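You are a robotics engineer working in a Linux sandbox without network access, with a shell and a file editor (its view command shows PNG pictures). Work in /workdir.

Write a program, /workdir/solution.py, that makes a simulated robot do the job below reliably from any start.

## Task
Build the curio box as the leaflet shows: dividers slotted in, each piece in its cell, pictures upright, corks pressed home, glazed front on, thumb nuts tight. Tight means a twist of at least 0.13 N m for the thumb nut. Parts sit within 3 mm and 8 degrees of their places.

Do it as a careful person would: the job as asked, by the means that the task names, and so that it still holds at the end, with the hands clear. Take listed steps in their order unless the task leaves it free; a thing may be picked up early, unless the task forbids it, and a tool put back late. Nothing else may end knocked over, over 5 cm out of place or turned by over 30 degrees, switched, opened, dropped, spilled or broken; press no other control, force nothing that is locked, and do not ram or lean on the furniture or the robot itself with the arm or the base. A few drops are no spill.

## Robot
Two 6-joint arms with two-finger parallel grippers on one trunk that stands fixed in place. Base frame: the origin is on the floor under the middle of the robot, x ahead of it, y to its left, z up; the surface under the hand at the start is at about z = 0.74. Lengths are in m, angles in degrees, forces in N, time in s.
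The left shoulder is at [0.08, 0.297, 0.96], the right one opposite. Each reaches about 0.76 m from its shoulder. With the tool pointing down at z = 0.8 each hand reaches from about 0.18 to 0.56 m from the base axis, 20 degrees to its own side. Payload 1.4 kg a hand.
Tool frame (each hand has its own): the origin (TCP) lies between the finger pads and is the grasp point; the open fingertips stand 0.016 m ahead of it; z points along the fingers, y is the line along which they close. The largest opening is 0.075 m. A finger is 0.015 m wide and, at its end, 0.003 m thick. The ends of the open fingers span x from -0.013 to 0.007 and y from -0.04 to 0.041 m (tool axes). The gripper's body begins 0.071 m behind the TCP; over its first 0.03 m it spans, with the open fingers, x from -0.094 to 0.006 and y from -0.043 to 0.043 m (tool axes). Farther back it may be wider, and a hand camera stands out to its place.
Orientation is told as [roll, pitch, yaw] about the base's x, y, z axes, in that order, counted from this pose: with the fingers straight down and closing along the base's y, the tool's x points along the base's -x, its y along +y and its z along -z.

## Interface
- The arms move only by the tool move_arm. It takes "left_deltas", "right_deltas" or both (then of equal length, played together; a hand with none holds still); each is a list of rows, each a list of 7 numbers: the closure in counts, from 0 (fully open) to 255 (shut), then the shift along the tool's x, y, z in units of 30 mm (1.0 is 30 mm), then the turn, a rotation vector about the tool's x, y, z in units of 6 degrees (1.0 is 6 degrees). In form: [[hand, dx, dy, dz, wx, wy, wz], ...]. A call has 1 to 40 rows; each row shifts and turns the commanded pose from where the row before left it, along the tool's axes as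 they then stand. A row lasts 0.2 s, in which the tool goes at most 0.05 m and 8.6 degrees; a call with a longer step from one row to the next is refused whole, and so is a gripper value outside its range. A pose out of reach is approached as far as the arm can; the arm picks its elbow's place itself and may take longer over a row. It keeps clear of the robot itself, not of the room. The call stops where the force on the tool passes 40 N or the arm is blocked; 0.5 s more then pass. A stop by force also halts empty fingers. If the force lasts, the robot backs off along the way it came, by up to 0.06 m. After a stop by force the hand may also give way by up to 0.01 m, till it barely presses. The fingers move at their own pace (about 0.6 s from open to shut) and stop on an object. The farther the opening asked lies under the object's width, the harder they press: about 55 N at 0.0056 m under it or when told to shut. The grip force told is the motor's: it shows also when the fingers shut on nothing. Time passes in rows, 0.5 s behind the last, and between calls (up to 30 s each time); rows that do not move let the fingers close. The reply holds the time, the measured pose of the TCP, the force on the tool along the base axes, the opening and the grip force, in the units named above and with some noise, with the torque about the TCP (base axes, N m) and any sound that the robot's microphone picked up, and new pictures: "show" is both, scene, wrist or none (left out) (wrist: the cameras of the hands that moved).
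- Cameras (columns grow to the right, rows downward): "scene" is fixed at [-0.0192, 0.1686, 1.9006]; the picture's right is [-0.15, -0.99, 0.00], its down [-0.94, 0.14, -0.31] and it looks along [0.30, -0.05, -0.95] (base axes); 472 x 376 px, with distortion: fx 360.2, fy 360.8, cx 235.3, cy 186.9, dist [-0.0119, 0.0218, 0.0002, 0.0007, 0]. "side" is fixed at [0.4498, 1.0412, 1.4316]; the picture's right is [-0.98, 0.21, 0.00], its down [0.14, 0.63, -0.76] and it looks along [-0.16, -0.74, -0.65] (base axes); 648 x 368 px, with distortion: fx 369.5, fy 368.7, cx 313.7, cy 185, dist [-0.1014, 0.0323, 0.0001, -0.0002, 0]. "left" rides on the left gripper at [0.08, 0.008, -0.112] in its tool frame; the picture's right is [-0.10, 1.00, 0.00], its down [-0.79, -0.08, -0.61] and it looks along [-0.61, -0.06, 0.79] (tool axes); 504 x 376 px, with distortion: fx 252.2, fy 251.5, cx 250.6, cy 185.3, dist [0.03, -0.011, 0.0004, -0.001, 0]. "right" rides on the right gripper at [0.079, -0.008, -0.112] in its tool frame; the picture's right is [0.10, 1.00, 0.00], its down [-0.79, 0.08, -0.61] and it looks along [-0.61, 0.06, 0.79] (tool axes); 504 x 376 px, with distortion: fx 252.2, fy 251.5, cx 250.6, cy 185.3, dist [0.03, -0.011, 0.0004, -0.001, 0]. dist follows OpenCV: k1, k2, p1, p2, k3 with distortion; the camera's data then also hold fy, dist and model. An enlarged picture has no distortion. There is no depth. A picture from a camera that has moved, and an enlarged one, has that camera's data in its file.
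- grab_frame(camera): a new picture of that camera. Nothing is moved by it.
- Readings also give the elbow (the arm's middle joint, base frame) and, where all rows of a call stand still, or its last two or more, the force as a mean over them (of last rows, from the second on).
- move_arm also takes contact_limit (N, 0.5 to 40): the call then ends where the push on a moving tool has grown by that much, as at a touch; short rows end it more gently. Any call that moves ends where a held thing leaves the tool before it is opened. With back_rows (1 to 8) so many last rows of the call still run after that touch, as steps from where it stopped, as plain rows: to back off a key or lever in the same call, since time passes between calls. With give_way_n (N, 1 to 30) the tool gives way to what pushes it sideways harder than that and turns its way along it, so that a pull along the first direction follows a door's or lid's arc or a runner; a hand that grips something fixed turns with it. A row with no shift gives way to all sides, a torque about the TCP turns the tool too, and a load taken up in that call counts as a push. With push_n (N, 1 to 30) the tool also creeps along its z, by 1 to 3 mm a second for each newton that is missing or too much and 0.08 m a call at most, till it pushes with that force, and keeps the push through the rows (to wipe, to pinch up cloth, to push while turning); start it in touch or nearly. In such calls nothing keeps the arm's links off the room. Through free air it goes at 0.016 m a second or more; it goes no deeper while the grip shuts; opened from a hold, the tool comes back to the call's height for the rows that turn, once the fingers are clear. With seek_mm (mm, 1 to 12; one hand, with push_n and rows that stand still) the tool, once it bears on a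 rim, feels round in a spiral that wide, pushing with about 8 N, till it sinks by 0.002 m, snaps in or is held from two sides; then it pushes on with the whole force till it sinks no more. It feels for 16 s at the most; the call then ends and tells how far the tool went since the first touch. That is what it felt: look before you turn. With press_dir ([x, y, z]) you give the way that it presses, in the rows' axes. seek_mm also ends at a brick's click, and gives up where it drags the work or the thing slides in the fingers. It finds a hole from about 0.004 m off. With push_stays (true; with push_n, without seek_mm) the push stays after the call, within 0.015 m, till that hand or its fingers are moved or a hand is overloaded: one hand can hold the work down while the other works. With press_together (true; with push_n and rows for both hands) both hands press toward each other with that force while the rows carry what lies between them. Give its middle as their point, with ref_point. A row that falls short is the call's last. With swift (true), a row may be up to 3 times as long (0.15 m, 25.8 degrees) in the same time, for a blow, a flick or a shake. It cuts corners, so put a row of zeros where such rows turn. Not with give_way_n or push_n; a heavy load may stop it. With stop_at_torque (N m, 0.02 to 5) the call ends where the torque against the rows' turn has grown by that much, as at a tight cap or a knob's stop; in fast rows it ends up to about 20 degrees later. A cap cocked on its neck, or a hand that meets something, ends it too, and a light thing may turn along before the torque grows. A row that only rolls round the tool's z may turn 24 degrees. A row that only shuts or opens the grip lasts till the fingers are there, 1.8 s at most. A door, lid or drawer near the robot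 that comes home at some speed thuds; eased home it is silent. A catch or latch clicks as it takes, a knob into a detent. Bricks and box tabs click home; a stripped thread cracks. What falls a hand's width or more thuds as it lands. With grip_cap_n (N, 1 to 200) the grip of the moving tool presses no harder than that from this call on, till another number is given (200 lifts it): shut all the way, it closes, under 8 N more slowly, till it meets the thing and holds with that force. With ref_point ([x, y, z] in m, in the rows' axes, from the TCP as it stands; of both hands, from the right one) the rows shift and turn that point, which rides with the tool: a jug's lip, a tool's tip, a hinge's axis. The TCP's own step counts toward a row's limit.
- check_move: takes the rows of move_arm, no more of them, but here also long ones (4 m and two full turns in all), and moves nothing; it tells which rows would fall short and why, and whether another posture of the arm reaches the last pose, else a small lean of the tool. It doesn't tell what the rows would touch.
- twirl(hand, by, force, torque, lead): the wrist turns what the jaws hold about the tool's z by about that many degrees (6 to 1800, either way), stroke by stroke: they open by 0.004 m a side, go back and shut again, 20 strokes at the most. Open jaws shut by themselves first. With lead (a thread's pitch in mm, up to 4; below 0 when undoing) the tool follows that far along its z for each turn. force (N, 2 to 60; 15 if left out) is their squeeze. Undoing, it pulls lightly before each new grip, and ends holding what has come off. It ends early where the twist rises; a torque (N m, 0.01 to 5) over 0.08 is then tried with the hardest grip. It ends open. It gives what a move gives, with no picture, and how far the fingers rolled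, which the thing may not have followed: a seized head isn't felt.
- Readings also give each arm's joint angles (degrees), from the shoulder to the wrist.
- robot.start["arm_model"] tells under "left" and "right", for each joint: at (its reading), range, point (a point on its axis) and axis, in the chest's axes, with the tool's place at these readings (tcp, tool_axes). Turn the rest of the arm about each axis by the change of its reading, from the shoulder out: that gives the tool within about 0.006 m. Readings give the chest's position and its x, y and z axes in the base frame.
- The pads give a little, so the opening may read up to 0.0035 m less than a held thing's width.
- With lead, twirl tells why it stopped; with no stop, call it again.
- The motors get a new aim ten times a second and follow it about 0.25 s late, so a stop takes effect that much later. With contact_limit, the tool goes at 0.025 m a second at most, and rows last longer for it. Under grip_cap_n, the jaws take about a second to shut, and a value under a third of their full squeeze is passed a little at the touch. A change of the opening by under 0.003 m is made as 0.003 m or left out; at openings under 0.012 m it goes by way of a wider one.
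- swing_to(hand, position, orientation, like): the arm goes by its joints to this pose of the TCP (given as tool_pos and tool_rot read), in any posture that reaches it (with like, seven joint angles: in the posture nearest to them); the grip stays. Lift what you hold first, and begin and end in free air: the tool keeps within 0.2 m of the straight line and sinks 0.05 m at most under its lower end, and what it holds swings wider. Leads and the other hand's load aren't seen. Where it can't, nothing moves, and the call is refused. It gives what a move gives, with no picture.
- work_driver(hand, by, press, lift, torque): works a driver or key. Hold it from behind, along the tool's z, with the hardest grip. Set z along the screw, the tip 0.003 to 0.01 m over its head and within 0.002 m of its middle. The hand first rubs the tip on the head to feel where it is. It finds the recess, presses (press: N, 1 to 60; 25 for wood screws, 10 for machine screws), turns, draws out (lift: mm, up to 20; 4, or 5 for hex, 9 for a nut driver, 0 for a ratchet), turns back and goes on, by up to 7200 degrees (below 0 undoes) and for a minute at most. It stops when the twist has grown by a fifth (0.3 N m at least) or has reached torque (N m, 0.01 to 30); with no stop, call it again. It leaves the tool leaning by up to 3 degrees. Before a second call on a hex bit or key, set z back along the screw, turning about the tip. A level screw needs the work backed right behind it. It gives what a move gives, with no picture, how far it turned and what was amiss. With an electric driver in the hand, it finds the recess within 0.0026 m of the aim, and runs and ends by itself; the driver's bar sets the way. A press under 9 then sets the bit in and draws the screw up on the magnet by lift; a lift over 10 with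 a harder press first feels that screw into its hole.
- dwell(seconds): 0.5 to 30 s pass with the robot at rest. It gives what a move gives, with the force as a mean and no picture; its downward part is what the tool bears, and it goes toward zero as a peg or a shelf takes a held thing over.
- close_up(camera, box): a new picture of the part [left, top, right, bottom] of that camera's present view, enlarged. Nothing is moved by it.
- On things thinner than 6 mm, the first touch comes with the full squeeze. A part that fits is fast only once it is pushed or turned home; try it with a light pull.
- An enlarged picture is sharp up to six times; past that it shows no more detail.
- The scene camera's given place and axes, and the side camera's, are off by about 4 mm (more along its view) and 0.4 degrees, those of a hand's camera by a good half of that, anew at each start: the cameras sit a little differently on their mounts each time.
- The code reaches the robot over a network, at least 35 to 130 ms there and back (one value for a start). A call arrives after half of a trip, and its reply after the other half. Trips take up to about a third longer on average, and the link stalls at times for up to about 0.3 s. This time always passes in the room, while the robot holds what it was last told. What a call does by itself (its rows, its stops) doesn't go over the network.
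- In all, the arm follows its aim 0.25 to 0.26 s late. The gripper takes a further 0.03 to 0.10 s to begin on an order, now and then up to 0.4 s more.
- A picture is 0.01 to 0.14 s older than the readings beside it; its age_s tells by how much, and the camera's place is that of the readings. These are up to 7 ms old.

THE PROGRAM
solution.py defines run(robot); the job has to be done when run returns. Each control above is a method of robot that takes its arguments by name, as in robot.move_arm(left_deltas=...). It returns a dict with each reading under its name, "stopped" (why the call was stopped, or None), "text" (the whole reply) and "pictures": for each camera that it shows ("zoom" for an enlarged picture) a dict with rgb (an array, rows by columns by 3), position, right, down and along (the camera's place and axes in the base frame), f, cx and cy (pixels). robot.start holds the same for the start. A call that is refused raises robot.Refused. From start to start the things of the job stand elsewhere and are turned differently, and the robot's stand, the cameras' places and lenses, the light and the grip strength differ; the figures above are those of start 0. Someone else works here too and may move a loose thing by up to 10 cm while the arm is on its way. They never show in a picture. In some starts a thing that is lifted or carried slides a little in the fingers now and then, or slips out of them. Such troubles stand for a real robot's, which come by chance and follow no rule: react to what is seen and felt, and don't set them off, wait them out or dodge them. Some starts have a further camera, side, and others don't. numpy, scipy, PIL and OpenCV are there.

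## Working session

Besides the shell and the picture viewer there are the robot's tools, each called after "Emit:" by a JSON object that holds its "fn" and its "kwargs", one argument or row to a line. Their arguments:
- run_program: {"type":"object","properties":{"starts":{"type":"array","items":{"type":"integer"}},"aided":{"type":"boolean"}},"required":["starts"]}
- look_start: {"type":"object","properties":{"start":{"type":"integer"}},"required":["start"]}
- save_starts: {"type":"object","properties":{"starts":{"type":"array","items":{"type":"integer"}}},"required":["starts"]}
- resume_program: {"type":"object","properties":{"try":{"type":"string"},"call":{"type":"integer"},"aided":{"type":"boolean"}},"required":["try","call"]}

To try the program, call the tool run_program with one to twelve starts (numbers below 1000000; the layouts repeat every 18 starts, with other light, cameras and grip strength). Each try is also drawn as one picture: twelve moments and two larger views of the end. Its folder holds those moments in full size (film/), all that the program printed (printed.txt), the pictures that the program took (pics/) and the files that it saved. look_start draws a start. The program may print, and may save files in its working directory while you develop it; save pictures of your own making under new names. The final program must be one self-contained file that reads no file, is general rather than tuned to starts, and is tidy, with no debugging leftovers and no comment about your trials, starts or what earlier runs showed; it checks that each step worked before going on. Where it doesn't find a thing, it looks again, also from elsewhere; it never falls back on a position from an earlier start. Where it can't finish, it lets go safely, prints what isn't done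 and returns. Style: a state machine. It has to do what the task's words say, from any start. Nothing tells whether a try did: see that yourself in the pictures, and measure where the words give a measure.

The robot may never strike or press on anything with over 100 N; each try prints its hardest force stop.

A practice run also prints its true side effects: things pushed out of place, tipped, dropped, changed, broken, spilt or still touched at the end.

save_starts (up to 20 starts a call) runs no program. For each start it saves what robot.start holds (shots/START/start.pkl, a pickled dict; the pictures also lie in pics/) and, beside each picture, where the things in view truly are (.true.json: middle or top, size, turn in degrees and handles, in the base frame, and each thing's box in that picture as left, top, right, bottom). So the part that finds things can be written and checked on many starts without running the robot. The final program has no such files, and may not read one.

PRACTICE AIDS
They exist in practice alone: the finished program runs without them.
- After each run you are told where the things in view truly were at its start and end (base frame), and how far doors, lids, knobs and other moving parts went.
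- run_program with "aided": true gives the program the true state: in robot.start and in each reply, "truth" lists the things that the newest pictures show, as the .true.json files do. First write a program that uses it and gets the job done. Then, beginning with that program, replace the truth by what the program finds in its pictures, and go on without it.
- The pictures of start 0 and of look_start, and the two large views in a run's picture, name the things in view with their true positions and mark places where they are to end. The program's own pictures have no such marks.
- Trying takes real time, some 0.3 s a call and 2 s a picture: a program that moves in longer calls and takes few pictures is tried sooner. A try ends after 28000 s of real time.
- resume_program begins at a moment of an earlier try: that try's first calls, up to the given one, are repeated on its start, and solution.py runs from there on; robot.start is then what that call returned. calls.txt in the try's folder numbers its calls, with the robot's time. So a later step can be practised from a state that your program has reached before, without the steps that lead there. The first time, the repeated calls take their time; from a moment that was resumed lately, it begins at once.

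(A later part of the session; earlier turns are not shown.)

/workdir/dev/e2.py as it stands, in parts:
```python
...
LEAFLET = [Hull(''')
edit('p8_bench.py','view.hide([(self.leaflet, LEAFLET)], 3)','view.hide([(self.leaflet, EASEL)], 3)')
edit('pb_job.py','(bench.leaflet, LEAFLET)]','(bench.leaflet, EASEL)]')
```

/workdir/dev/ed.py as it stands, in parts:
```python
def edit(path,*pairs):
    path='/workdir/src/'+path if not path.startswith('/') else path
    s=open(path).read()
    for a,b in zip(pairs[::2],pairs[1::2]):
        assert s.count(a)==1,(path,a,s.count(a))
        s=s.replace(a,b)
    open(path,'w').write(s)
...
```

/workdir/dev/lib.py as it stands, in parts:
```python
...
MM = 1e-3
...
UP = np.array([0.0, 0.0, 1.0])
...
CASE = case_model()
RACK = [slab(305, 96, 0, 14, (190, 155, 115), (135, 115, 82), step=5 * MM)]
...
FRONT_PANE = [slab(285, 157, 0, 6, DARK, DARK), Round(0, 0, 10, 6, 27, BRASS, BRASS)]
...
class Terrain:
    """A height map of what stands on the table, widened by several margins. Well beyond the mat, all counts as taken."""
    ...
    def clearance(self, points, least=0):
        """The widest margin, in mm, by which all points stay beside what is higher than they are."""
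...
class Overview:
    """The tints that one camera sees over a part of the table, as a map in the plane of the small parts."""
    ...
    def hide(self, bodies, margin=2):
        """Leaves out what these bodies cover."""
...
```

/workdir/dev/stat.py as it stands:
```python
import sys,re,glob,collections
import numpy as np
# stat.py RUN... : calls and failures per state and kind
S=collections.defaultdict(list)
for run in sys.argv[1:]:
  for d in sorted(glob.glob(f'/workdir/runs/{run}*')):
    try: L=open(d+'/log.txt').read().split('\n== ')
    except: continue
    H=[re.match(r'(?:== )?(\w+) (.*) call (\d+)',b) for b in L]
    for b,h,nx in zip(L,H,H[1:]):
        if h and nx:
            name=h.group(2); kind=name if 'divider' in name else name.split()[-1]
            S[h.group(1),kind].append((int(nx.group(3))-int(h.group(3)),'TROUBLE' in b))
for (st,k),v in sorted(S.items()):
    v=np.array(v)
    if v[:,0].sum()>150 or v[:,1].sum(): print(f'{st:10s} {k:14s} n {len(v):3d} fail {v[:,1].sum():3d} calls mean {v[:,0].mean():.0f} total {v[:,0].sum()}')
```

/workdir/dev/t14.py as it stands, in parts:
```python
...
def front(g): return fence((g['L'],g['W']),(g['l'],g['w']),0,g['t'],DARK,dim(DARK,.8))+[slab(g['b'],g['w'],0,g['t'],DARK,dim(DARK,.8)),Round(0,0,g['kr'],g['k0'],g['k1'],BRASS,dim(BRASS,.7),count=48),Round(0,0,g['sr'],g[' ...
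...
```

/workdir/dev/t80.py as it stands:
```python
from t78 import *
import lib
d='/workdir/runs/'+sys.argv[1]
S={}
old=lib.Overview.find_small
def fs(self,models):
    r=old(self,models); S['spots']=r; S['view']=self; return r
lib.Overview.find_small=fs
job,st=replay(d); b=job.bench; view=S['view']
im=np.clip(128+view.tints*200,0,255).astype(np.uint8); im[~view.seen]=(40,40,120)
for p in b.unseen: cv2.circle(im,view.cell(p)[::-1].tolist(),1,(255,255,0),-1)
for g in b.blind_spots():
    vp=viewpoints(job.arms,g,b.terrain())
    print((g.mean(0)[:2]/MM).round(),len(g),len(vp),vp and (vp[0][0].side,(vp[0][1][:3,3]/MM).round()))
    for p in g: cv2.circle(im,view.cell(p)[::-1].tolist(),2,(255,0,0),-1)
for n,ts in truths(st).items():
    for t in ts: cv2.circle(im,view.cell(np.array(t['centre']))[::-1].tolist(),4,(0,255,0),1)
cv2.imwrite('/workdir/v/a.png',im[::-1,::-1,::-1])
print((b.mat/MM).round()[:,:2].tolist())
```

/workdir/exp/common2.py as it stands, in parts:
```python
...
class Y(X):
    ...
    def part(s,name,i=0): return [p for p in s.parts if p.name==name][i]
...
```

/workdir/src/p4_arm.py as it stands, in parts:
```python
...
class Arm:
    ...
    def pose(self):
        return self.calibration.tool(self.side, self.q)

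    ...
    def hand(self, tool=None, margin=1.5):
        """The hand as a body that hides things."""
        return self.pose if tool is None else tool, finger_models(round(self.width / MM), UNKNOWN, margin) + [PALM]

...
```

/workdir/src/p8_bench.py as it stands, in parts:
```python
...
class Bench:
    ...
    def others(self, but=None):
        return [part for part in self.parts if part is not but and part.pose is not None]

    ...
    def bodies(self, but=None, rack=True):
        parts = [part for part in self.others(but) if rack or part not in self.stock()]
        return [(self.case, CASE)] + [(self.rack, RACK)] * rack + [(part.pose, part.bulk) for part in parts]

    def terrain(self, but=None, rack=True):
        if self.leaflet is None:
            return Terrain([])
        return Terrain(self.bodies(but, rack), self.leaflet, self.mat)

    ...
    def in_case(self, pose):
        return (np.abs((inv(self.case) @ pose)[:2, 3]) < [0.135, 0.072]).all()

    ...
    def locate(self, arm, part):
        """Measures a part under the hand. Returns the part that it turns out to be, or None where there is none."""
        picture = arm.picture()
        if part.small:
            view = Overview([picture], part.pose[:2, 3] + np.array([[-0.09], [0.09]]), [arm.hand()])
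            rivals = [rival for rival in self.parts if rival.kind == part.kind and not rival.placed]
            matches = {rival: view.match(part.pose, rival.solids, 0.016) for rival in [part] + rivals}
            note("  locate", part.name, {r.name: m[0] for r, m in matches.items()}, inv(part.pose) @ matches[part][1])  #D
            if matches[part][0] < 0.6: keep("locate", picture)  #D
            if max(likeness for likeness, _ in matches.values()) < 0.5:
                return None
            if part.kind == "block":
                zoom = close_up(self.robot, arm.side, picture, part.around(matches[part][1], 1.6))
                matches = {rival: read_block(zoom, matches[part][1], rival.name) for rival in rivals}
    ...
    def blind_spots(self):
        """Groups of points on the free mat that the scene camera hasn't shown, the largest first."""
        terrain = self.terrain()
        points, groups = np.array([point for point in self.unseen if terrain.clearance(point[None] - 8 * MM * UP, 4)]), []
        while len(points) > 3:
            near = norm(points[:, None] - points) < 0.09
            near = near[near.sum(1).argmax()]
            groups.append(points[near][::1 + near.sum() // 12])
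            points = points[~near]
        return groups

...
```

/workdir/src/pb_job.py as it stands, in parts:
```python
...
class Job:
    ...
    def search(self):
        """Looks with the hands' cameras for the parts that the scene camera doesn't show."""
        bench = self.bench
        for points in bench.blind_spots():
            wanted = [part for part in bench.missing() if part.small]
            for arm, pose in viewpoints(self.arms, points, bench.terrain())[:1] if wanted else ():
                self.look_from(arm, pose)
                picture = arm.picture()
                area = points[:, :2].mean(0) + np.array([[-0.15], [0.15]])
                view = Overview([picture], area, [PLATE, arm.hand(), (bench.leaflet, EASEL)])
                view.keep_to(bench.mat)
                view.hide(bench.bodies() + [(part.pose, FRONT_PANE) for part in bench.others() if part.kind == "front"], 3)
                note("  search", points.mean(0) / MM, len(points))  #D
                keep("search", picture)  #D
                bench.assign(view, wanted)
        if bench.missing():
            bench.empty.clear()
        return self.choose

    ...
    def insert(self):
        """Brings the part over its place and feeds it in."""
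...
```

View /workdir/v/a.png

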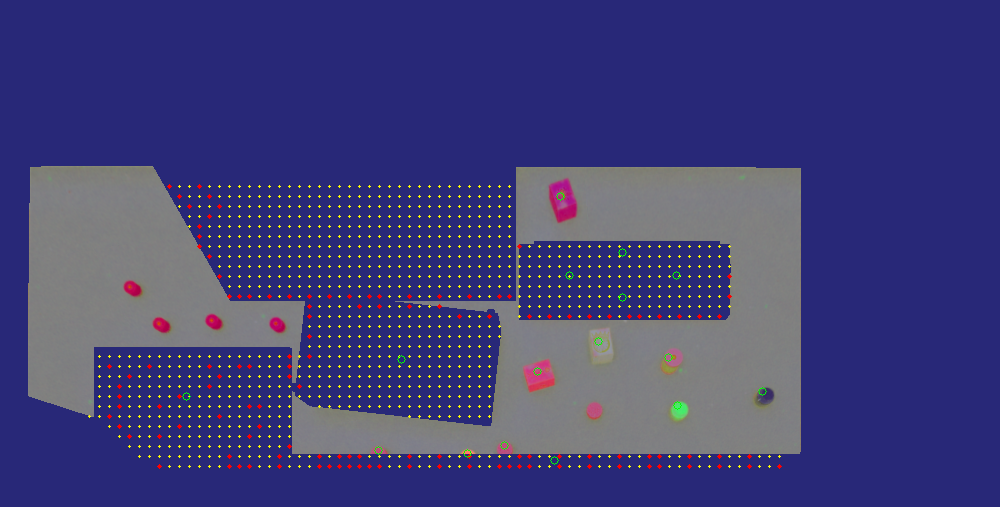

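```bash
cd /workdir; grep -v "head pan" runs/043_start35/log.txt | grep -n -A14 "approach watch\|approach bee\|approach fish" | cut -c1-200 | head -120; ls runs/043_start35/k | grep locate
```

```text
591:== approach watch block call 946 t 1027 cpu 101 mem 257
592-  locate watch block {watch block: 0.66, bee block: -0.05, fish block: 0.14} [4.6 1.2 0.0 | 0.0 0.0 0.0]
593-  read {watch block: 0.78, bee block: 0.44, fish block: 0.31} [-1.8 0.6 0.0 | 0.0 0.0 -6.0]
594-  hover 0.25 44 [4.1 0.3 -0.1 | -0.0 0.0 0.1]
595-    kept k/0950_hover
596-    kept k/0951_close
597-  close 0.44 117 [-2.2 0.7 0.1 | 0.0 0.0 0.8]
598-== drag watch block call 951 t 1036 cpu 101 mem 257
599-  true ([755.0 -119.0 753.0] 0 147.00)
600-  at drag [-1.4 4.1 -2.9 | 0.2 0.1 0.2] [-5.2 0.0 3.1]
601-  touch [2.4 0.2 0.7] [-1.2 0.8 1.9] ([755.0 -119.0 754.0] 3 147.00)
602-  pulled [-10.0 -6.5 2.1] [9.7 1.6 -2.2] ([744.0 -124.0 753.0] 0 147.00)
603-    kept k/0963_pull
604-  pulled [-24.3 -15.6 1.6] [3.4 1.7 0.8] ([731.0 -132.0 753.0] 0 146.00)
605-    kept k/0966_pull
--
611:== approach watch block call 972 t 1051 cpu 103 mem 257
612-  locate watch block {watch block: 0.73, bee block: 0.18, fish block: 0.37} [-3.0 -8.2 0.0 | 0.0 0.0 0.0]
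613-  read {watch block: 0.89, bee block: 0.31, fish block: 0.50} [-0.6 -6.7 0.0 | 0.0 0.0 6.0]
614-  hover 0.49 76 [-1.4 -0.4 0.2 | -0.0 -0.0 -1.1]
615-    kept k/0976_hover
616-  close 0.87 129 [4.0 1.7 2.3 | 0.0 -0.0 -0.6]
617-== drag watch block call 977 t 1055 cpu 103 mem 257
618-  true ([717.0 -139.0 753.0] 0 145.00)
619-  at drag [-3.5 4.4 -3.7 | 0.2 0.2 -0.0] [-1.0 -0.6 -0.5]
620-  touch [0.4 -1.3 -2.8] [-2.0 0.7 2.0] ([718.0 -139.0 754.0] 2 144.00)
621-  pulled [-4.9 -16.9 -2.3] [3.0 0.5 0.7] ([712.0 -152.0 753.0] 0 144.00)
622-    kept k/0989_pull
623-  pulled [-12.4 -41.3 -2.0] [1.2 1.1 0.8] ([705.0 -175.0 753.0] 0 143.00)
624-    kept k/0992_pull
625-  pulled [-18.9 -65.6 -1.5] [0.6 0.9 1.9] ([697.0 -198.0 753.0] 0 140.00)
--
630:== approach watch block call 998 t 1071 cpu 104 mem 257
631-  locate watch block {watch block: 0.66, bee block: 0.13, fish block: 0.26} [2.6 -3.7 0.0 | 0.0 0.0 0.0]
632-  read {watch block: 0.90, bee block: 0.38, fish block: 0.46} [3.6 -6.3 0.0 | 0.0 0.0 -6.0]
633-  hover 0.37 87 [-1.6 0.2 0.0 | -0.0 0.0 0.2]
634-    kept k/1002_hover
635-  close 0.57 128 [-1.9 0.4 -0.9 | -0.0 0.0 0.2]
636-== drag watch block call 1003 t 1077 cpu 104 mem 257
637-  true ([697.0 -199.0 753.0] 0 140.00)
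638-  at drag [-3.0 -5.7 -4.5 | -0.2 0.0 0.0] [-2.1 -0.8 0.1]
639-  touch [1.9 0.3 -1.6] [-0.1 -0.5 2.7] ([697.0 -198.0 754.0] 2 140.00)
640-  pulled [-0.3 -4.6 -1.1] [2.4 1.6 1.2] ([695.0 -200.0 753.0] 0 140.00)
641-    kept k/1014_pull
642-  pulled [-5.5 -16.7 -1.1] [2.7 2.4 1.6] ([690.0 -212.0 753.0] 0 140.00)
643-    kept k/1017_pull
644-  pulled [-9.6 -28.7 -0.3] [5.9 2.6 -1.4] ([684.0 -224.0 753.0] 0 138.00)
--
649:== approach watch block call 1023 t 1091 cpu 105 mem 257
650-  locate watch block {watch block: 0.69, bee block: 0.26, fish block: 0.45} [-20.0 2.6 0.0 | 0.0 0.0 0.0]
651-  read {watch block: 0.40, bee block: 0.42, fish block: 0.44} [-19.4 -3.8 0.0 | -0.0 -0.0 -96.0]
652-== survey watch block call 1027 t 1098 cpu 105 mem 257
653-find_case 0.78 0.74 [-1.4 0.2 -0.0 | -0.0 0.0 0.0] [-0.0 0.0 -0.0 | -0.0 0.0 0.0]
654-assign 7 () [0.7 1.0 1.0]
655-== choose watch block call 1045 t 1104 cpu 108 mem 257
656-  route [780.9 79.1] None
657-== survey watch block call 1046 t 1104 cpu 108 mem 257
658-find_case 0.78 0.73 [-1.4 0.2 -0.0 | -0.0 0.0 0.0] [-0.0 -0.0 -0.0 | -0.0 0.0 0.0]
659-assign 7 () [0.8 1.0 1.0]
660-== choose watch block call 1063 t 1104 cpu 111 mem 264
661-  route [779.1 79.4] None
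662-== survey watch block call 1064 t 1104 cpu 111 mem 264
663-find_case 0.78 0.73 [-1.4 0.2 -0.0 | -0.0 0.0 -0.0] [0.0 -0.0 -0.0 | -0.0 0.0 -0.0]
```

```bash
cd /workdir; python3 - <<'EOF'
import sys; sys.path.insert(0,'dev')
from ed import *
edit('p8_bench.py',
'''        if part.small:
            view = Overview([picture], part.pose[:2, 3] + np.array([[-0.09], [0.09]]), [arm.hand()])
''','''        if part.small and not self.in_case(part.pose):
            view = Overview([picture], part.pose[:2, 3] + np.array([[-0.09], [0.09]]), [arm.hand(), (self.rack, RACK), (self.case, CASE)])
''',
'''        terrain = self.terrain()
        points, groups = np.array([point for point in self.unseen if terrain.clearance(point[None] - 8 * MM * UP, 4)]), []
''','''        terrain = Terrain(self.covers(), self.leaflet, self.mat)
        points, groups = np.array([point for point in self.unseen if terrain.clearance(point[None] - 8 * MM * UP, 7)]), []
''',
'''    def terrain(self, but=None, rack=True):
''','''    def covers(self):
        """All that stands on the mat, with the panes of the glazed front."""
        return self.bodies() + [(part.pose, FRONT_PANE) for part in self.others() if part.kind == "front"]

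    def terrain(self, but=None, rack=True):
''')
edit('pb_job.py',
'''view.hide(bench.bodies() + [(part.pose, FRONT_PANE) for part in bench.others() if part.kind == "front"], 3)''','''view.hide(bench.covers(), 3)''')
EOF
bash dev/build.sh; python3 dev/names.py; cd dev; python3 t80.py 043_start18; cd ..; echo '{"max": 120, "only": {"all": ["divider"]}}' > dev/config.json
```

```text
unused local on_top hit
unused local sections finger_models
unused local sign finger_models
unused local cube arm_body
unused local ahead stroke
unused local middle find_large
unused local yaw find_large
unused local pose find_large
unused local view disturbed
unused local view locate
unused local zoom locate
unused local terrain blind_spots
unused local height enters
unused local amount enters
unused local kind true_at
unused local first true_at
unused globals ['run']
attrs? ['RUSAGE_SELF', '_asdict', '_replace', 'as_euler', 'as_rotvec', 'equations', 'format_exc', 'from_matrix', 'getrusage', 'grab_frame', 'group', 'lru_cache', 'move_arm', 'process_time', 'query', 'ru_maxrss', 'suppress', 'swing_to', 'vertices']
unused methods []
[550. 539.] 12 18 ('left', array([461., 541., 869.]))
[212. 392.] 9 4 ('right', array([240., 279., 841.]))
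[ 186. -240.] 8 10 ('left', array([ 242., -171.,  869.]))
[186. -45.] 8 21 ('right', array([ 235., -140.,  965.]))
[186. 171.] 12 16 ('left', array([204., 277., 965.]))
[415. 190.] 11 49 ('left', array([410., 205., 828.]))
[357. 388.] 10 33 ('left', array([342., 385., 828.]))
[180. 547.] 8 23 ('left', array([185., 533., 828.]))
[186. 303.] 5 7 ('right', array([229., 150., 930.]))
[190.  55.] 3 22 ('left', array([227., 136., 869.]))
[ 195. -143.] 2 20 ('left', array([229., -98., 888.]))
[[156.0, 615.0], [156.0, -351.0], [267.0, -353.0], [618.0, -353.0], [620.0, -219.0], [621.0, 628.0], [621.0, 753.0], [620.0, 784.0], [513.0, 786.0], [380.0, 787.0], [296.0, 787.0], [294.0, 786.0]]
```

Emit:
{"fn": "run_program", "kwargs": {
  "starts": [36,37,38,39,41,42,44,46,47,49,50,51],
  "aided": true
}}

```text
start 36: the program ran to its end; ended at 507 s after 460 calls; force stops 0; side effects: none; picture: runs/044_start36/film.png
truly, at the start (base frame, m): black curio case middle [0.34, 0.237, 0.769], turned -96.0 degrees; long divider middle [0.501, -0.095, 0.762], turned -90.0 degrees; short divider middle [0.467, -0.015, 0.762], turned -90.0 degrees; short divider middle [0.467, -0.175, 0.762], turned -90.0 degrees; short divider middle [0.433, -0.095, 0.762], turned -90.0 degrees; red pigment jar middle [0.199, 0.138, 0.751], turned -116.0 degrees; blue pigment jar middle [0.271, -0.177, 0.751], turned -17.0 degrees; green pigment jar middle [0.293, -0.305, 0.751], turned -122.0 degrees; red cotton reel middle [0.189, 0.007, 0.755], turned 137.0 degrees; black cotton reel middle [0.343, -0.164, 0.755], turned -175.0 degrees; fish picture block middle [0.322, 0.033, 0.753], turned -164.0 degrees; bee picture block middle [0.585, -0.002, 0.753], turned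 110.0 degrees; watch picture block middle [0.367, -0.059, 0.753], turned -81.0 degrees; glazed front middle [0.285, 0.56, 0.753], turned -90.0 degrees; cork stopper middle [0.211, 0.083, 0.748], turned -7.0 degrees; cork stopper middle [0.204, 0.272, 0.748], turned 49.0 degrees
truly, at the end (base frame, m): black curio case middle [0.34, 0.237, 0.769], turned -96.0 degrees; long divider middle [0.34, 0.237, 0.764], turned -96.0 degrees; short divider middle [0.347, 0.301, 0.764], turned -6.0 degrees; short divider middle [0.334, 0.174, 0.764], turned 174.0 degrees; short divider middle [0.34, 0.237, 0.764], turned -6.0 degrees; red pigment jar middle [0.199, 0.138, 0.751], turned -116.0 degrees; blue pigment jar middle [0.271, -0.177, 0.751], turned -17.0 degrees; green pigment jar middle [0.293, -0.305, 0.751], turned -122.0 degrees; red cotton reel middle [0.189, 0.007, 0.755], turned 137.0 degrees; black cotton reel middle [0.343, -0.164, 0.755], turned -175.0 degrees; fish picture block middle [0.322, 0.033, 0.753], turned -164.0 degrees; bee picture block middle [0.585, -0.002, 0.753], turned 110.0 degrees; watch picture block middle [0.367, -0.059, 0.753], turned -81.0 degrees; glazed front middle [0.285, 0.56, 0.753], turned -90.0 degrees; cork stopper middle [0.211, 0.083, 0.748], turned -7.0 degrees; cork stopper middle [0.204, 0.272, 0.748], turned 49.0 degrees
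short divider: it doesn't go in
The curio box is built.

start 37: the program ran to its end; ended at 366 s after 343 calls; force stops 0; side effects: none; picture: runs/044_start37/film.png
truly, at the start (base frame, m): black curio case middle [0.492, 0.011, 0.769], turned -91.0 degrees; long divider middle [0.685, -0.329, 0.762], turned -99.0 degrees; short divider middle [0.664, -0.245, 0.762], turned -99.0 degrees; short divider middle [0.64, -0.403, 0.762], turned -99.0 degrees; short divider middle [0.618, -0.318, 0.762], turned -99.0 degrees; red pigment jar middle [0.36, -0.479, 0.751], turned 126.0 degrees; blue pigment jar middle [0.368, 0.02, 0.751], turned -31.0 degrees; green pigment jar middle [0.337, -0.392, 0.751], turned 176.0 degrees; red cotton reel middle [0.518, -0.185, 0.755], turned 83.0 degrees; black cotton reel middle [0.354, -0.227, 0.755], turned -13.0 degrees; fish picture block middle [0.465, -0.174, 0.753], turned 86.0 degrees; bee picture block middle [0.499, -0.348, 0.753], turned -162.0 degrees; watch picture block middle [0.42, -0.24, 0.753], turned -70.0 degrees; glazed front middle [0.434, 0.337, 0.753], turned -87.0 degrees; cork stopper middle [0.518, -0.278, 0.748], turned -124.0 degrees; cork stopper middle [0.41, -0.358, 0.748], turned 156.0 degrees
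truly, at the end (base frame, m): black curio case middle [0.492, 0.011, 0.769], turned -91.0 degrees; long divider middle [0.492, 0.011, 0.764], turned -90.0 degrees; short divider middle [0.492, -0.053, 0.764], turned 179.0 degrees; short divider middle [0.492, 0.011, 0.764], turned 179.0 degrees; short divider middle [0.493, 0.075, 0.764], turned 179.0 degrees; red pigment jar middle [0.36, -0.479, 0.751], turned 126.0 degrees; blue pigment jar middle [0.368, 0.02, 0.751], turned -31.0 degrees; green pigment jar middle [0.337, -0.392, 0.751], turned 176.0 degrees; red cotton reel middle [0.518, -0.185, 0.755], turned 83.0 degrees; black cotton reel middle [0.354, -0.227, 0.755], turned -13.0 degrees; fish picture block middle [0.465, -0.174, 0.753], turned 86.0 degrees; bee picture block middle [0.499, -0.348, 0.753], turned -162.0 degrees; watch picture block middle [0.42, -0.24, 0.753], turned -70.0 degrees; glazed front middle [0.434, 0.337, 0.753], turned -87.0 degrees; cork stopper middle [0.518, -0.278, 0.748], turned -124.0 degrees; cork stopper middle [0.41, -0.358, 0.748], turned 156.0 degrees
The curio box is built.

start 38: the program ran to its end; ended at 420 s after 395 calls; force stops 0; side effects: none; picture: runs/044_start38/film.png
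truly, at the start (base frame, m): black curio case middle [0.401, 0.146, 0.769], turned -90.0 degrees; long divider middle [0.551, -0.195, 0.762], turned -90.0 degrees; short divider middle [0.517, -0.115, 0.762], turned -90.0 degrees; short divider middle [0.517, -0.275, 0.762], turned -90.0 degrees; short divider middle [0.483, -0.195, 0.762], turned -90.0 degrees; red pigment jar middle [0.262, 0.016, 0.751], turned -115.0 degrees; blue pigment jar middle [0.617, -0.306, 0.751], turned 141.0 degrees; green pigment jar middle [0.261, -0.293, 0.751], turned -92.0 degrees; red cotton reel middle [0.322, -0.086, 0.755], turned -12.0 degrees; black cotton reel middle [0.238, -0.227, 0.755], turned -1.0 degrees; fish picture block middle [0.386, -0.096, 0.753], turned -7.0 degrees; bee picture block middle [0.635, -0.077, 0.753], turned -47.0 degrees; watch picture block middle [0.418, -0.369, 0.753], turned -19.0 degrees; glazed front middle [0.33, 0.453, 0.753], turned -89.0 degrees; cork stopper middle [0.332, -0.138, 0.748], turned 33.0 degrees; cork stopper middle [0.431, -0.192, 0.748], turned -149.0 degrees
truly, at the end (base frame, m): black curio case middle [0.403, 0.146, 0.769], turned -90.0 degrees; long divider middle [0.403, 0.146, 0.764], turned -90.0 degrees; short divider middle [0.403, 0.146, 0.764], turned 180.0 degrees; short divider middle [0.402, 0.082, 0.764], turned 180.0 degrees; short divider middle [0.403, 0.21, 0.764], turned 0.0 degrees; red pigment jar middle [0.262, 0.016, 0.751], turned -115.0 degrees; blue pigment jar middle [0.617, -0.306, 0.751], turned 141.0 degrees; green pigment jar middle [0.261, -0.293, 0.751], turned -92.0 degrees; red cotton reel middle [0.322, -0.086, 0.755], turned -12.0 degrees; black cotton reel middle [0.238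, -0.227, 0.755], turned -1.0 degrees; fish picture block middle [0.386, -0.096, 0.753], turned -7.0 degrees; bee picture block middle [0.635, -0.077, 0.753], turned -47.0 degrees; watch picture block middle [0.418, -0.369, 0.753], turned -19.0 degrees; glazed front middle [0.33, 0.453, 0.753], turned -89.0 degrees; cork stopper middle [0.332, -0.138, 0.748], turned 33.0 degrees; cork stopper middle [0.431, -0.192, 0.748], turned -149.0 degrees
The curio box is built.

start 39: the program ran to its end; ended at 1073 s after 1230 calls; force stops 0; side effects: none; picture: runs/044_start39/film.png
truly, at the start (base frame, m): black curio case middle [0.453, 0.036, 0.769], turned -97.0 degrees; long divider middle [0.645, -0.341, 0.762], turned -90.0 degrees; short divider middle [0.611, -0.261, 0.762], turned -90.0 degrees; short divider middle [0.611, -0.421, 0.762], turned -90.0 degrees; short divider middle [0.577, -0.342, 0.762], turned -90.0 degrees; red pigment jar middle [0.383, -0.154, 0.751], turned 0.0 degrees; blue pigment jar middle [0.438, -0.166, 0.751], turned -58.0 degrees; green pigment jar middle [0.451, -0.406, 0.751], turned 170.0 degrees; red cotton reel middle [0.497, -0.222, 0.755], turned -67.0 degrees; black cotton reel middle [0.493, -0.154, 0.755], turned 38.0 degrees; fish picture block middle [0.723, -0.283, 0.753], turned -20.0 degrees; bee picture block middle [0.426, -0.33, 0.753], turned 118.0 degrees; watch picture block middle [0.484, -0.348, 0.753], turned -178.0 degrees; glazed front middle [0.426, 0.37, 0.753], turned -92.0 degrees; cork stopper middle [0.386, -0.21, 0.748], turned 67.0 degrees; cork stopper middle [0.328, -0.079, 0.748], turned -18.0 degrees
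truly, at the end (base frame, m): black curio case middle [0.453, 0.037, 0.769], turned -97.0 degrees; long divider middle [0.453, 0.037, 0.764], turned 82.0 degrees; short divider middle [0.453, 0.037, 0.764], turned -8.0 degrees; short divider middle [0.445, -0.027, 0.764], turned -8.0 degrees; short divider middle [0.461, 0.101, 0.764], turned -7.0 degrees; red pigment jar middle [0.383, -0.154, 0.751], turned 0.0 degrees; blue pigment jar middle [0.438, -0.166, 0.751], turned -58.0 degrees; green pigment jar middle [0.451, -0.406, 0.751], turned 170.0 degrees; red cotton reel middle [0.497, -0.222, 0.755], turned -67.0 degrees; black cotton reel middle [0.493, -0.154, 0.755], turned 38.0 degrees; fish picture block middle [0.723, -0.283, 0.753], turned -20.0 degrees; bee picture block middle [0.426, -0.33, 0.753], turned 118.0 degrees; watch picture block middle [0.484, -0.348, 0.753], turned -178.0 degrees; glazed front middle [0.426, 0.37, 0.753], turned -92.0 degrees; cork stopper middle [0.386, -0.21, 0.748], turned 67.0 degrees; cork stopper middle [0.328, -0.079, 0.748], turned -18.0 degrees
long divider: it doesn't go in
long divider: it doesn't go in
long divider: it doesn't go in
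long divider: it doesn't go in
long divider: it doesn't go in
short divider: it doesn't go in
short divider: it doesn't go in
The curio box is built.

start 41: the program ran to its end; ended at 774 s after 807 calls; force stops 0; side effects: none; picture: runs/044_start41/film.png
truly, at the start (base frame, m): black curio case middle [0.498, 0.091, 0.769], turned -90.0 degrees; long divider middle [0.642, -0.26, 0.762], turned -89.0 degrees; short divider middle [0.606, -0.181, 0.762], turned -89.0 degrees; short divider middle [0.609, -0.341, 0.762], turned -89.0 degrees; short divider middle [0.574, -0.261, 0.762], turned -89.0 degrees; red pigment jar middle [0.461, -0.345, 0.751], turned 47.0 degrees; blue pigment jar middle [0.362, 0.075, 0.751], turned 46.0 degrees; green pigment jar middle [0.751, -0.175, 0.751], turned -155.0 degrees; red cotton reel middle [0.39, -0.249, 0.755], turned 129.0 degrees; black cotton reel middle [0.362, -0.371, 0.755], turned -178.0 degrees; fish picture block middle [0.359, -0.009, 0.753], turned 78.0 degrees; bee picture block middle [0.7, -0.367, 0.753], turned -109.0 degrees; watch picture block middle [0.467, -0.428, 0.753], turned -23.0 degrees; glazed front middle [0.431, 0.418, 0.753], turned -91.0 degrees; cork stopper middle [0.444, -0.096, 0.748], turned -72.0 degrees; cork stopper middle [0.384, -0.316, 0.748], turned -100.0 degrees
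truly, at the end (base frame, m): black curio case middle [0.494, 0.092, 0.769], turned -92.0 degrees; long divider middle [0.494, 0.092, 0.764], turned -91.0 degrees; short divider middle [0.492, 0.028, 0.764], turned 179.0 degrees; short divider middle [0.494, 0.092, 0.764], turned 178.0 degrees; short divider middle [0.495, 0.156, 0.764], turned 178.0 degrees; red pigment jar middle [0.461, -0.345, 0.751], turned 47.0 degrees; blue pigment jar middle [0.362, 0.075, 0.751], turned 46.0 degrees; green pigment jar middle [0.751, -0.175, 0.751], turned -155.0 degrees; red cotton reel middle [0.39, -0.249, 0.755], turned 129.0 degrees; black cotton reel middle [0.362, -0.371, 0.755], turned -178.0 degrees; fish picture block middle [0.359, -0.009, 0.753], turned 78.0 degrees; bee picture block middle [0.7, -0.367, 0.753], turned -109.0 degrees; watch picture block middle [0.467, -0.428, 0.753], turned -23.0 degrees; glazed front middle [0.431, 0.418, 0.753], turned -91.0 degrees; cork stopper middle [0.444, -0.096, 0.748], turned -72.0 degrees; cork stopper middle [0.384, -0.316, 0.748], turned -100.0 degrees
long divider: it doesn't go in
short divider: it doesn't go in
short divider: it doesn't go in
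The curio box is built.

start 42: the program ran to its end; ended at 356 s after 328 calls; force stops 0; side effects: none; picture: runs/044_start42/film.png
truly, at the start (base frame, m): black curio case middle [0.343, 0.214, 0.769], turned -85.0 degrees; long divider middle [0.501, -0.095, 0.762], turned -90.0 degrees; short divider middle [0.467, -0.015, 0.762], turned -90.0 degrees; short divider middle [0.467, -0.175, 0.762], turned -90.0 degrees; short divider middle [0.433, -0.095, 0.762], turned -90.0 degrees; red pigment jar middle [0.377, 0.028, 0.751], turned 142.0 degrees; blue pigment jar middle [0.327, -0.203, 0.751], turned 104.0 degrees; green pigment jar middle [0.327, -0.024, 0.751], turned 175.0 degrees; red cotton reel middle [0.241, -0.226, 0.755], turned -54.0 degrees; black cotton reel middle [0.279, -0.134, 0.755], turned -147.0 degrees; fish picture block middle [0.595, -0.056, 0.753], turned -6.0 degrees; bee picture block middle [0.224, -0.14, 0.753], turned -173.0 degrees; watch picture block middle [0.26, -0.014, 0.753], turned 81.0 degrees; glazed front middle [0.266, 0.565, 0.753], turned -92.0 degrees; cork stopper middle [0.224, 0.138, 0.748], turned 109.0 degrees; cork stopper middle [0.244, 0.035, 0.748], turned 34.0 degrees
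truly, at the end (base frame, m): black curio case middle [0.343, 0.214, 0.769], turned -85.0 degrees; long divider middle [0.343, 0.214, 0.764], turned -85.0 degrees; short divider middle [0.338, 0.278, 0.764], turned 5.0 degrees; short divider middle [0.349, 0.15, 0.764], turned -175.0 degrees; short divider middle [0.344, 0.214, 0.764], turned 5.0 degrees; red pigment jar middle [0.377, 0.028, 0.751], turned 142.0 degrees; blue pigment jar middle [0.327, -0.203, 0.751], turned 104.0 degrees; green pigment jar middle [0.327, -0.024, 0.751], turned 175.0 degrees; red cotton reel middle [0.241, -0.226, 0.755], turned -54.0 degrees; black cotton reel middle [0.279, -0.134, 0.755], turned -147.0 degrees; fish picture block middle [0.595, -0.056, 0.753], turned -6.0 degrees; bee picture block middle [0.224, -0.14, 0.753], turned -173.0 degrees; watch picture block middle [0.26, -0.014, 0.753], turned 81.0 degrees; glazed front middle [0.266, 0.565, 0.753], turned -92.0 degrees; cork stopper middle [0.224, 0.138, 0.748], turned 109.0 degrees; cork stopper middle [0.244, 0.035, 0.748], turned 34.0 degrees
The curio box is built.

start 44: the program ran to its end; ended at 377 s after 363 calls; force stops 0; side effects: none; picture: runs/044_start44/film.png
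truly, at the start (base frame, m): black curio case middle [0.46, 0.093, 0.769], turned -90.0 degrees; long divider middle [0.592, -0.258, 0.762], turned -90.0 degrees; short divider middle [0.558, -0.178, 0.762], turned -90.0 degrees; short divider middle [0.559, -0.338, 0.762], turned -90.0 degrees; short divider middle [0.524, -0.258, 0.762], turned -90.0 degrees; red pigment jar middle [0.309, -0.145, 0.751], turned -19.0 degrees; blue pigment jar middle [0.349, 0.019, 0.751], turned 40.0 degrees; green pigment jar middle [0.704, -0.291, 0.751], turned 153.0 degrees; red cotton reel middle [0.462, -0.099, 0.755], turned 127.0 degrees; black cotton reel middle [0.426, -0.322, 0.755], turned 146.0 degrees; fish picture block middle [0.659, -0.142, 0.753], turned 99.0 degrees; bee picture block middle [0.39, -0.178, 0.753], turned -150.0 degrees; watch picture block middle [0.358, -0.322, 0.753], turned 20.0 degrees; glazed front middle [0.382, 0.416, 0.753], turned -94.0 degrees; cork stopper middle [0.322, -0.203, 0.748], turned -156.0 degrees; cork stopper middle [0.428, -0.45, 0.748], turned 138.0 degrees
truly, at the end (base frame, m): black curio case middle [0.46, 0.093, 0.769], turned -90.0 degrees; long divider middle [0.46, 0.093, 0.764], turned -90.0 degrees; short divider middle [0.46, 0.157, 0.764], turned -180.0 degrees; short divider middle [0.46, 0.029, 0.764], turned 0.0 degrees; short divider middle [0.46, 0.093, 0.764], turned -180.0 degrees; red pigment jar middle [0.309, -0.145, 0.751], turned -19.0 degrees; blue pigment jar middle [0.349, 0.019, 0.751], turned 40.0 degrees; green pigment jar middle [0.704, -0.291, 0.751], turned 153.0 degrees; red cotton reel middle [0.462, -0.099, 0.755], turned 127.0 degrees; black cotton reel middle [0.426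, -0.322, 0.755], turned 146.0 degrees; fish picture block middle [0.659, -0.142, 0.753], turned 99.0 degrees; bee picture block middle [0.39, -0.178, 0.753], turned -150.0 degrees; watch picture block middle [0.358, -0.322, 0.753], turned 20.0 degrees; glazed front middle [0.382, 0.416, 0.753], turned -94.0 degrees; cork stopper middle [0.322, -0.203, 0.748], turned -156.0 degrees; cork stopper middle [0.428, -0.45, 0.748], turned 138.0 degrees
The curio box is built.

start 46: the program ran to its end; ended at 400 s after 386 calls; force stops 0; side effects: none; picture: runs/044_start46/film.png
truly, at the start (base frame, m): black curio case middle [0.37, 0.099, 0.769], turned -90.0 degrees; long divider middle [0.551, -0.245, 0.762], turned -90.0 degrees; short divider middle [0.517, -0.165, 0.762], turned -90.0 degrees; short divider middle [0.517, -0.325, 0.762], turned -90.0 degrees; short divider middle [0.483, -0.245, 0.762], turned -90.0 degrees; red pigment jar middle [0.319, -0.108, 0.751], turned -110.0 degrees; blue pigment jar middle [0.608, -0.168, 0.751], turned 140.0 degrees; green pigment jar middle [0.379, -0.076, 0.751], turned 79.0 degrees; red cotton reel middle [0.238, -0.337, 0.755], turned 163.0 degrees; black cotton reel middle [0.628, -0.252, 0.755], turned -171.0 degrees; fish picture block middle [0.283, -0.431, 0.753], turned -95.0 degrees; bee picture block middle [0.363, -0.267, 0.753], turned -24.0 degrees; watch picture block middle [0.298, -0.271, 0.753], turned -77.0 degrees; glazed front middle [0.304, 0.406, 0.753], turned -93.0 degrees; cork stopper middle [0.254, 0.134, 0.748], turned -153.0 degrees; cork stopper middle [0.403, -0.121, 0.748], turned 175.0 degrees
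truly, at the end (base frame, m): black curio case middle [0.37, 0.099, 0.769], turned -90.0 degrees; long divider middle [0.37, 0.099, 0.764], turned -90.0 degrees; short divider middle [0.37, 0.163, 0.764], turned 180.0 degrees; short divider middle [0.369, 0.035, 0.764], turned 0.0 degrees; short divider middle [0.37, 0.099, 0.764], turned 180.0 degrees; red pigment jar middle [0.319, -0.108, 0.751], turned -110.0 degrees; blue pigment jar middle [0.608, -0.168, 0.751], turned 140.0 degrees; green pigment jar middle [0.379, -0.076, 0.751], turned 79.0 degrees; red cotton reel middle [0.238, -0.337, 0.755], turned 163.0 degrees; black cotton reel middle [0.628, -0.252, 0.755], turned -171.0 degrees; fish picture block middle [0.283, -0.431, 0.753], turned -95.0 degrees; bee picture block middle [0.363, -0.267, 0.753], turned -24.0 degrees; watch picture block middle [0.298, -0.271, 0.753], turned -77.0 degrees; glazed front middle [0.304, 0.406, 0.753], turned -93.0 degrees; cork stopper middle [0.254, 0.134, 0.748], turned -153.0 degrees; cork stopper middle [0.403, -0.121, 0.748], turned 175.0 degrees
The curio box is built.

start 47: the program ran to its end; ended at 55 s after 90 calls; force stops 0; side effects: none; picture: runs/044_start47/film.png
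truly, at the start (base frame, m): black curio case middle [0.384, 0.129, 0.769], turned -91.0 degrees; long divider middle [0.561, -0.233, 0.762], turned -89.0 degrees; short divider middle [0.526, -0.154, 0.762], turned -89.0 degrees; short divider middle [0.528, -0.314, 0.762], turned -89.0 degrees; short divider middle [0.493, -0.234, 0.762], turned -89.0 degrees; red pigment jar middle [0.263, 0.266, 0.751], turned -52.0 degrees; blue pigment jar middle [0.397, -0.352, 0.751], turned 60.0 degrees; green pigment jar middle [0.384, -0.082, 0.751], turned -3.0 degrees; red cotton reel middle [0.301, -0.177, 0.755], turned -61.0 degrees; black cotton reel middle [0.423, -0.294, 0.755], turned 72.0 degrees; fish picture block middle [0.435, -0.056, 0.753], turned -177.0 degrees; bee picture block middle [0.328, -0.247, 0.753], turned 150.0 degrees; watch picture block middle [0.266, 0.019, 0.753], turned -80.0 degrees; glazed front middle [0.318, 0.461, 0.753], turned -84.0 degrees; cork stopper middle [0.249, 0.17, 0.748], turned 129.0 degrees; cork stopper middle [0.383, -0.163, 0.748], turned -6.0 degrees
truly, at the end (base frame, m): black curio case middle [0.384, 0.129, 0.769], turned -91.0 degrees; long divider middle [0.561, -0.233, 0.762], turned -89.0 degrees; short divider middle [0.526, -0.154, 0.762], turned -89.0 degrees; short divider middle [0.528, -0.314, 0.762], turned -89.0 degrees; short divider middle [0.493, -0.234, 0.762], turned -89.0 degrees; red pigment jar middle [0.263, 0.266, 0.751], turned -52.0 degrees; blue pigment jar middle [0.397, -0.352, 0.751], turned 60.0 degrees; green pigment jar middle [0.384, -0.082, 0.751], turned -3.0 degrees; red cotton reel middle [0.301, -0.177, 0.755], turned -61.0 degrees; black cotton reel middle [0.423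, -0.294, 0.755], turned 72.0 degrees; fish picture block middle [0.435, -0.056, 0.753], turned -177.0 degrees; bee picture block middle [0.328, -0.247, 0.753], turned 150.0 degrees; watch picture block middle [0.266, 0.019, 0.753], turned -80.0 degrees; glazed front middle [0.318, 0.461, 0.753], turned -84.0 degrees; cork stopper middle [0.249, 0.17, 0.748], turned 129.0 degrees; cork stopper middle [0.383, -0.163, 0.748], turned -6.0 degrees
long divider: the left arm has no free way
long divider: the left arm has no free way
long divider: the left arm has no free way
long divider: the left arm has no free way
long divider: the left arm has no free way
long divider: the left arm has no free way
long divider: the left arm has no free way
long divider: the left arm has no free way
long divider: the left arm has no free way
long divider: the left arm has no free way
long divider: the left arm has no free way
Not done: long divider, short divider, short divider, short divider, blue jar, red jar, green jar, cork, cork, cork, red reel, black reel, watch block, bee block, fish block, glazed front, thumb nut, thumb nut, thumb nut, thumb nut

start 49: the program ran to its end; ended at 354 s after 338 calls; force stops 0; side effects: none; picture: runs/044_start49/film.png
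truly, at the start (base frame, m): black curio case middle [0.356, 0.094, 0.769], turned 89.0 degrees; long divider middle [0.469, -0.264, 0.762], turned -91.0 degrees; short divider middle [0.437, -0.183, 0.762], turned -91.0 degrees; short divider middle [0.433, -0.343, 0.762], turned -91.0 degrees; short divider middle [0.401, -0.262, 0.762], turned -91.0 degrees; red pigment jar middle [0.227, -0.252, 0.751], turned -71.0 degrees; blue pigment jar middle [0.193, 0.077, 0.751], turned 59.0 degrees; green pigment jar middle [0.195, -0.312, 0.751], turned -144.0 degrees; red cotton reel middle [0.296, -0.207, 0.755], turned -125.0 degrees; black cotton reel middle [0.539, -0.253, 0.755], turned -1.0 degrees; fish picture block middle [0.326, -0.109, 0.753], turned 56.0 degrees; bee picture block middle [0.278, -0.329, 0.753], turned -49.0 degrees; watch picture block middle [0.579, -0.169, 0.753], turned 68.0 degrees; glazed front middle [0.267, 0.403, 0.753], turned -93.0 degrees; cork stopper middle [0.233, -0.049, 0.748], turned -78.0 degrees; cork stopper middle [0.224, -0.097, 0.748], turned 15.0 degrees
truly, at the end (base frame, m): black curio case middle [0.356, 0.094, 0.769], turned 89.0 degrees; long divider middle [0.356, 0.094, 0.764], turned -91.0 degrees; short divider middle [0.357, 0.158, 0.764], turned 179.0 degrees; short divider middle [0.356, 0.094, 0.764], turned -1.0 degrees; short divider middle [0.355, 0.03, 0.764], turned 179.0 degrees; red pigment jar middle [0.227, -0.252, 0.751], turned -71.0 degrees; blue pigment jar middle [0.193, 0.077, 0.751], turned 59.0 degrees; green pigment jar middle [0.195, -0.312, 0.751], turned -144.0 degrees; red cotton reel middle [0.296, -0.207, 0.755], turned -125.0 degrees; black cotton reel middle [0.539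, -0.253, 0.755], turned -1.0 degrees; fish picture block middle [0.326, -0.109, 0.753], turned 56.0 degrees; bee picture block middle [0.278, -0.329, 0.753], turned -49.0 degrees; watch picture block middle [0.579, -0.169, 0.753], turned 68.0 degrees; glazed front middle [0.267, 0.403, 0.753], turned -93.0 degrees; cork stopper middle [0.233, -0.049, 0.748], turned -78.0 degrees; cork stopper middle [0.224, -0.097, 0.748], turned 15.0 degrees
The curio box is built.

start 50: the program ran to its end; ended at 476 s after 501 calls; force stops 0; side effects: none; picture: runs/044_start50/film.png
truly, at the start (base frame, m): black curio case middle [0.436, 0.075, 0.769], turned 99.0 degrees; long divider middle [0.598, -0.294, 0.762], turned -91.0 degrees; short divider middle [0.566, -0.213, 0.762], turned -91.0 degrees; short divider middle [0.563, -0.373, 0.762], turned -91.0 degrees; short divider middle [0.53, -0.293, 0.762], turned -91.0 degrees; red pigment jar middle [0.398, -0.16, 0.751], turned -144.0 degrees; blue pigment jar middle [0.302, 0.078, 0.751], turned -151.0 degrees; green pigment jar middle [0.386, -0.416, 0.751], turned -27.0 degrees; red cotton reel middle [0.419, -0.216, 0.755], turned -43.0 degrees; black cotton reel middle [0.295, -0.32, 0.755], turned 39.0 degrees; fish picture block middle [0.371, -0.299, 0.753], turned 15.0 degrees; bee picture block middle [0.291, -0.221, 0.753], turned -157.0 degrees; watch picture block middle [0.427, -0.29, 0.753], turned -83.0 degrees; glazed front middle [0.395, 0.434, 0.753], turned -88.0 degrees; cork stopper middle [0.355, -0.215, 0.748], turned 101.0 degrees; cork stopper middle [0.298, -0.014, 0.748], turned -52.0 degrees
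truly, at the end (base frame, m): black curio case middle [0.436, 0.075, 0.769], turned 99.0 degrees; long divider middle [0.436, 0.075, 0.764], turned -81.0 degrees; short divider middle [0.436, 0.075, 0.764], turned -171.0 degrees; short divider middle [0.446, 0.012, 0.764], turned 9.0 degrees; short divider middle [0.426, 0.138, 0.764], turned -171.0 degrees; red pigment jar middle [0.398, -0.16, 0.751], turned -144.0 degrees; blue pigment jar middle [0.302, 0.078, 0.751], turned -151.0 degrees; green pigment jar middle [0.386, -0.416, 0.751], turned -27.0 degrees; red cotton reel middle [0.419, -0.216, 0.755], turned -43.0 degrees; black cotton reel middle [0.295, -0.32, 0.755], turned 39.0 degrees; fish picture block middle [0.371, -0.299, 0.753], turned 15.0 degrees; bee picture block middle [0.291, -0.221, 0.753], turned -157.0 degrees; watch picture block middle [0.427, -0.29, 0.753], turned -83.0 degrees; glazed front middle [0.395, 0.434, 0.753], turned -88.0 degrees; cork stopper middle [0.355, -0.215, 0.748], turned 101.0 degrees; cork stopper middle [0.298, -0.014, 0.748], turned -52.0 degrees
short divider: it doesn't go in
The curio box is built.

start 51: the program ran to its end; ended at 319 s after 306 calls; force stops 0; side effects: none; picture: runs/044_start51/film.png
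truly, at the start (base frame, m): black curio case middle [0.416, 0.081, 0.769], turned -99.0 degrees; long divider middle [0.59, -0.3, 0.762], turned -87.0 degrees; short divider middle [0.553, -0.222, 0.762], turned -87.0 degrees; short divider middle [0.56, -0.382, 0.762], turned -87.0 degrees; short divider middle [0.522, -0.303, 0.762], turned -87.0 degrees; red pigment jar middle [0.354, -0.27, 0.751], turned 24.0 degrees; blue pigment jar middle [0.651, -0.148, 0.751], turned 75.0 degrees; green pigment jar middle [0.43, -0.442, 0.751], turned -26.0 degrees; red cotton reel middle [0.292, -0.328, 0.755], turned -157.0 degrees; black cotton reel middle [0.444, -0.286, 0.755], turned -115.0 degrees; fish picture block middle [0.427, -0.179, 0.753], turned 80.0 degrees; bee picture block middle [0.668, -0.218, 0.753], turned 126.0 degrees; watch picture block middle [0.366, -0.181, 0.753], turned 177.0 degrees; glazed front middle [0.348, 0.433, 0.753], turned -91.0 degrees; cork stopper middle [0.283, 0.049, 0.748], turned 145.0 degrees; cork stopper middle [0.286, -0.45, 0.748], turned -180.0 degrees
truly, at the end (base frame, m): black curio case middle [0.416, 0.081, 0.769], turned -99.0 degrees; long divider middle [0.416, 0.081, 0.764], turned 81.0 degrees; short divider middle [0.406, 0.018, 0.764], turned 171.0 degrees; short divider middle [0.426, 0.145, 0.764], turned -9.0 degrees; short divider middle [0.416, 0.081, 0.764], turned -9.0 degrees; red pigment jar middle [0.354, -0.27, 0.751], turned 24.0 degrees; blue pigment jar middle [0.651, -0.148, 0.751], turned 75.0 degrees; green pigment jar middle [0.43, -0.442, 0.751], turned -26.0 degrees; red cotton reel middle [0.292, -0.328, 0.755], turned -157.0 degrees; black cotton reel middle [0.444, -0.286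, 0.755], turned -115.0 degrees; fish picture block middle [0.427, -0.179, 0.753], turned 80.0 degrees; bee picture block middle [0.668, -0.218, 0.753], turned 126.0 degrees; watch picture block middle [0.366, -0.181, 0.753], turned 177.0 degrees; glazed front middle [0.348, 0.433, 0.753], turned -91.0 degrees; cork stopper middle [0.283, 0.049, 0.748], turned 145.0 degrees; cork stopper middle [0.286, -0.45, 0.748], turned -180.0 degrees
The curio box is built.
```

```bash
cd /workdir; python3 dev/stat.py 044; grep -v "head pan" runs/044_start47/log.txt | cut -c1-220 | head -40; tail -5 runs/044_start47/moves.txt | cut -c1-200
```

```text
calibrate  long divider   n  22 fail  11 calls mean 17 total 384
grip       short divider  n  33 fail   0 calls mean 8 total 258
insert     long divider   n  17 fail   6 calls mean 76 total 1299
insert     short divider  n  39 fail   6 calls mean 72 total 2820
survey     long divider   n  22 fail   0 calls mean 13 total 276
== survey long divider call 0 t 0 cpu 1 mem 105
find_case 0.89 0.87 [-10.1 -3.6 3.4 | -0.1 -0.1 -0.3] [-10.1 -3.6 3.4 | -0.1 -0.1 -0.3]
assign 12 (green jar cork red reel watch block fish block) [0.6 0.6 0.7]
== calibrate long divider call 10 t 8 cpu 4 mem 227
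TROUBLE long divider the left arm has no free way
== recover long divider call 10 t 8 cpu 5 mem 227
== survey long divider call 10 t 8 cpu 5 mem 227
find_case 0.89 0.88 [-2.7 -2.1 0.0 | -0.1 -0.0 -1.0] [-0.1 -0.1 0.0 | -0.1 -0.0 -0.0]
assign 13 (green jar cork red reel fish block) [0.6 0.6 0.7]
== calibrate long divider call 18 t 8 cpu 10 mem 229
TROUBLE long divider the left arm has no free way
== recover long divider call 18 t 8 cpu 10 mem 229
== survey long divider call 18 t 8 cpu 10 mem 229
find_case 0.89 0.88 [-2.7 -2.1 0.0 | -0.1 -0.0 -1.0] [0.0 0.0 0.0 | -0.1 -0.0 0.0]
assign 12 (green jar cork red reel watch block fish block) [0.6 0.6 0.7]
== calibrate long divider call 26 t 8 cpu 13 mem 229
TROUBLE long divider the left arm has no free way
== recover long divider call 26 t 8 cpu 14 mem 229
== survey long divider call 26 t 8 cpu 14 mem 229
find_case 0.89 0.89 [-2.7 -2.1 0.0 | -0.1 -0.0 -1.0] [-0.0 -0.0 0.0 | -0.1 -0.0 -0.0]
assign 13 (green jar cork red reel fish block) [0.6 0.6 0.7]
== calibrate long divider call 34 t 8 cpu 17 mem 229
TROUBLE long divider the left arm has no free way
== recover long divider call 34 t 8 cpu 18 mem 229
== survey long divider call 34 t 8 cpu 18 mem 229
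find_case 0.89 0.89 [-2.7 -2.1 0.0 | -0.1 -0.0 -1.0] [0.0 0.0 0.0 | -0.1 -0.0 -0.0]
assign 12 (green jar cork red reel watch block fish block) [0.6 0.6 0.7]
== calibrate long divider call 42 t 8 cpu 21 mem 229
TROUBLE long divider the left arm has no free way
== recover long divider call 42 t 8 cpu 21 mem 229
== survey long divider call 42 t 8 cpu 21 mem 229
find_case 0.89 0.89 [-2.7 -2.1 0.0 | -0.1 -0.0 -1.0] [-0.0 0.0 0.0 | -0.1 -0.0 -0.0]
assign 13 (green jar cork red reel fish block) [0.6 0.6 0.7]
== calibrate long divider call 50 t 8 cpu 26 mem 229
TROUBLE long divider the left arm has no free way
== recover long divider call 50 t 8 cpu 26 mem 229
== survey long divider call 50 t 8 cpu 26 mem 229
find_case 0.89 0.89 [-2.6 -2.1 0.0 | -0.1 -0.0 -0.0] [0.1 0.0 0.0 | -0.1 -0.0 -0.0]
assign 11 (green jar cork red reel watch block fish block) [0.6 0.6 0.7]
== calibrate long divider call 58 t 8 cpu 30 mem 229
1 l 16 c0  p [110.1 584.1 261.5] lag [-0.0 0.0 -1.8] q [-79.9 5.1 0.0 93.5 72.4 90.1 0.2] F [0.5 0.6 0.2] w 74.9 0.1
2 r 16 c0  p [108.4 -582.7 259.9] lag [1.7 -1.4 -0.2] q [-80.2 4.8 0.0 94.1 72.3 90.1 -0.1] F [-0.4 2.7 -1.6] w 74.9 0.1
```

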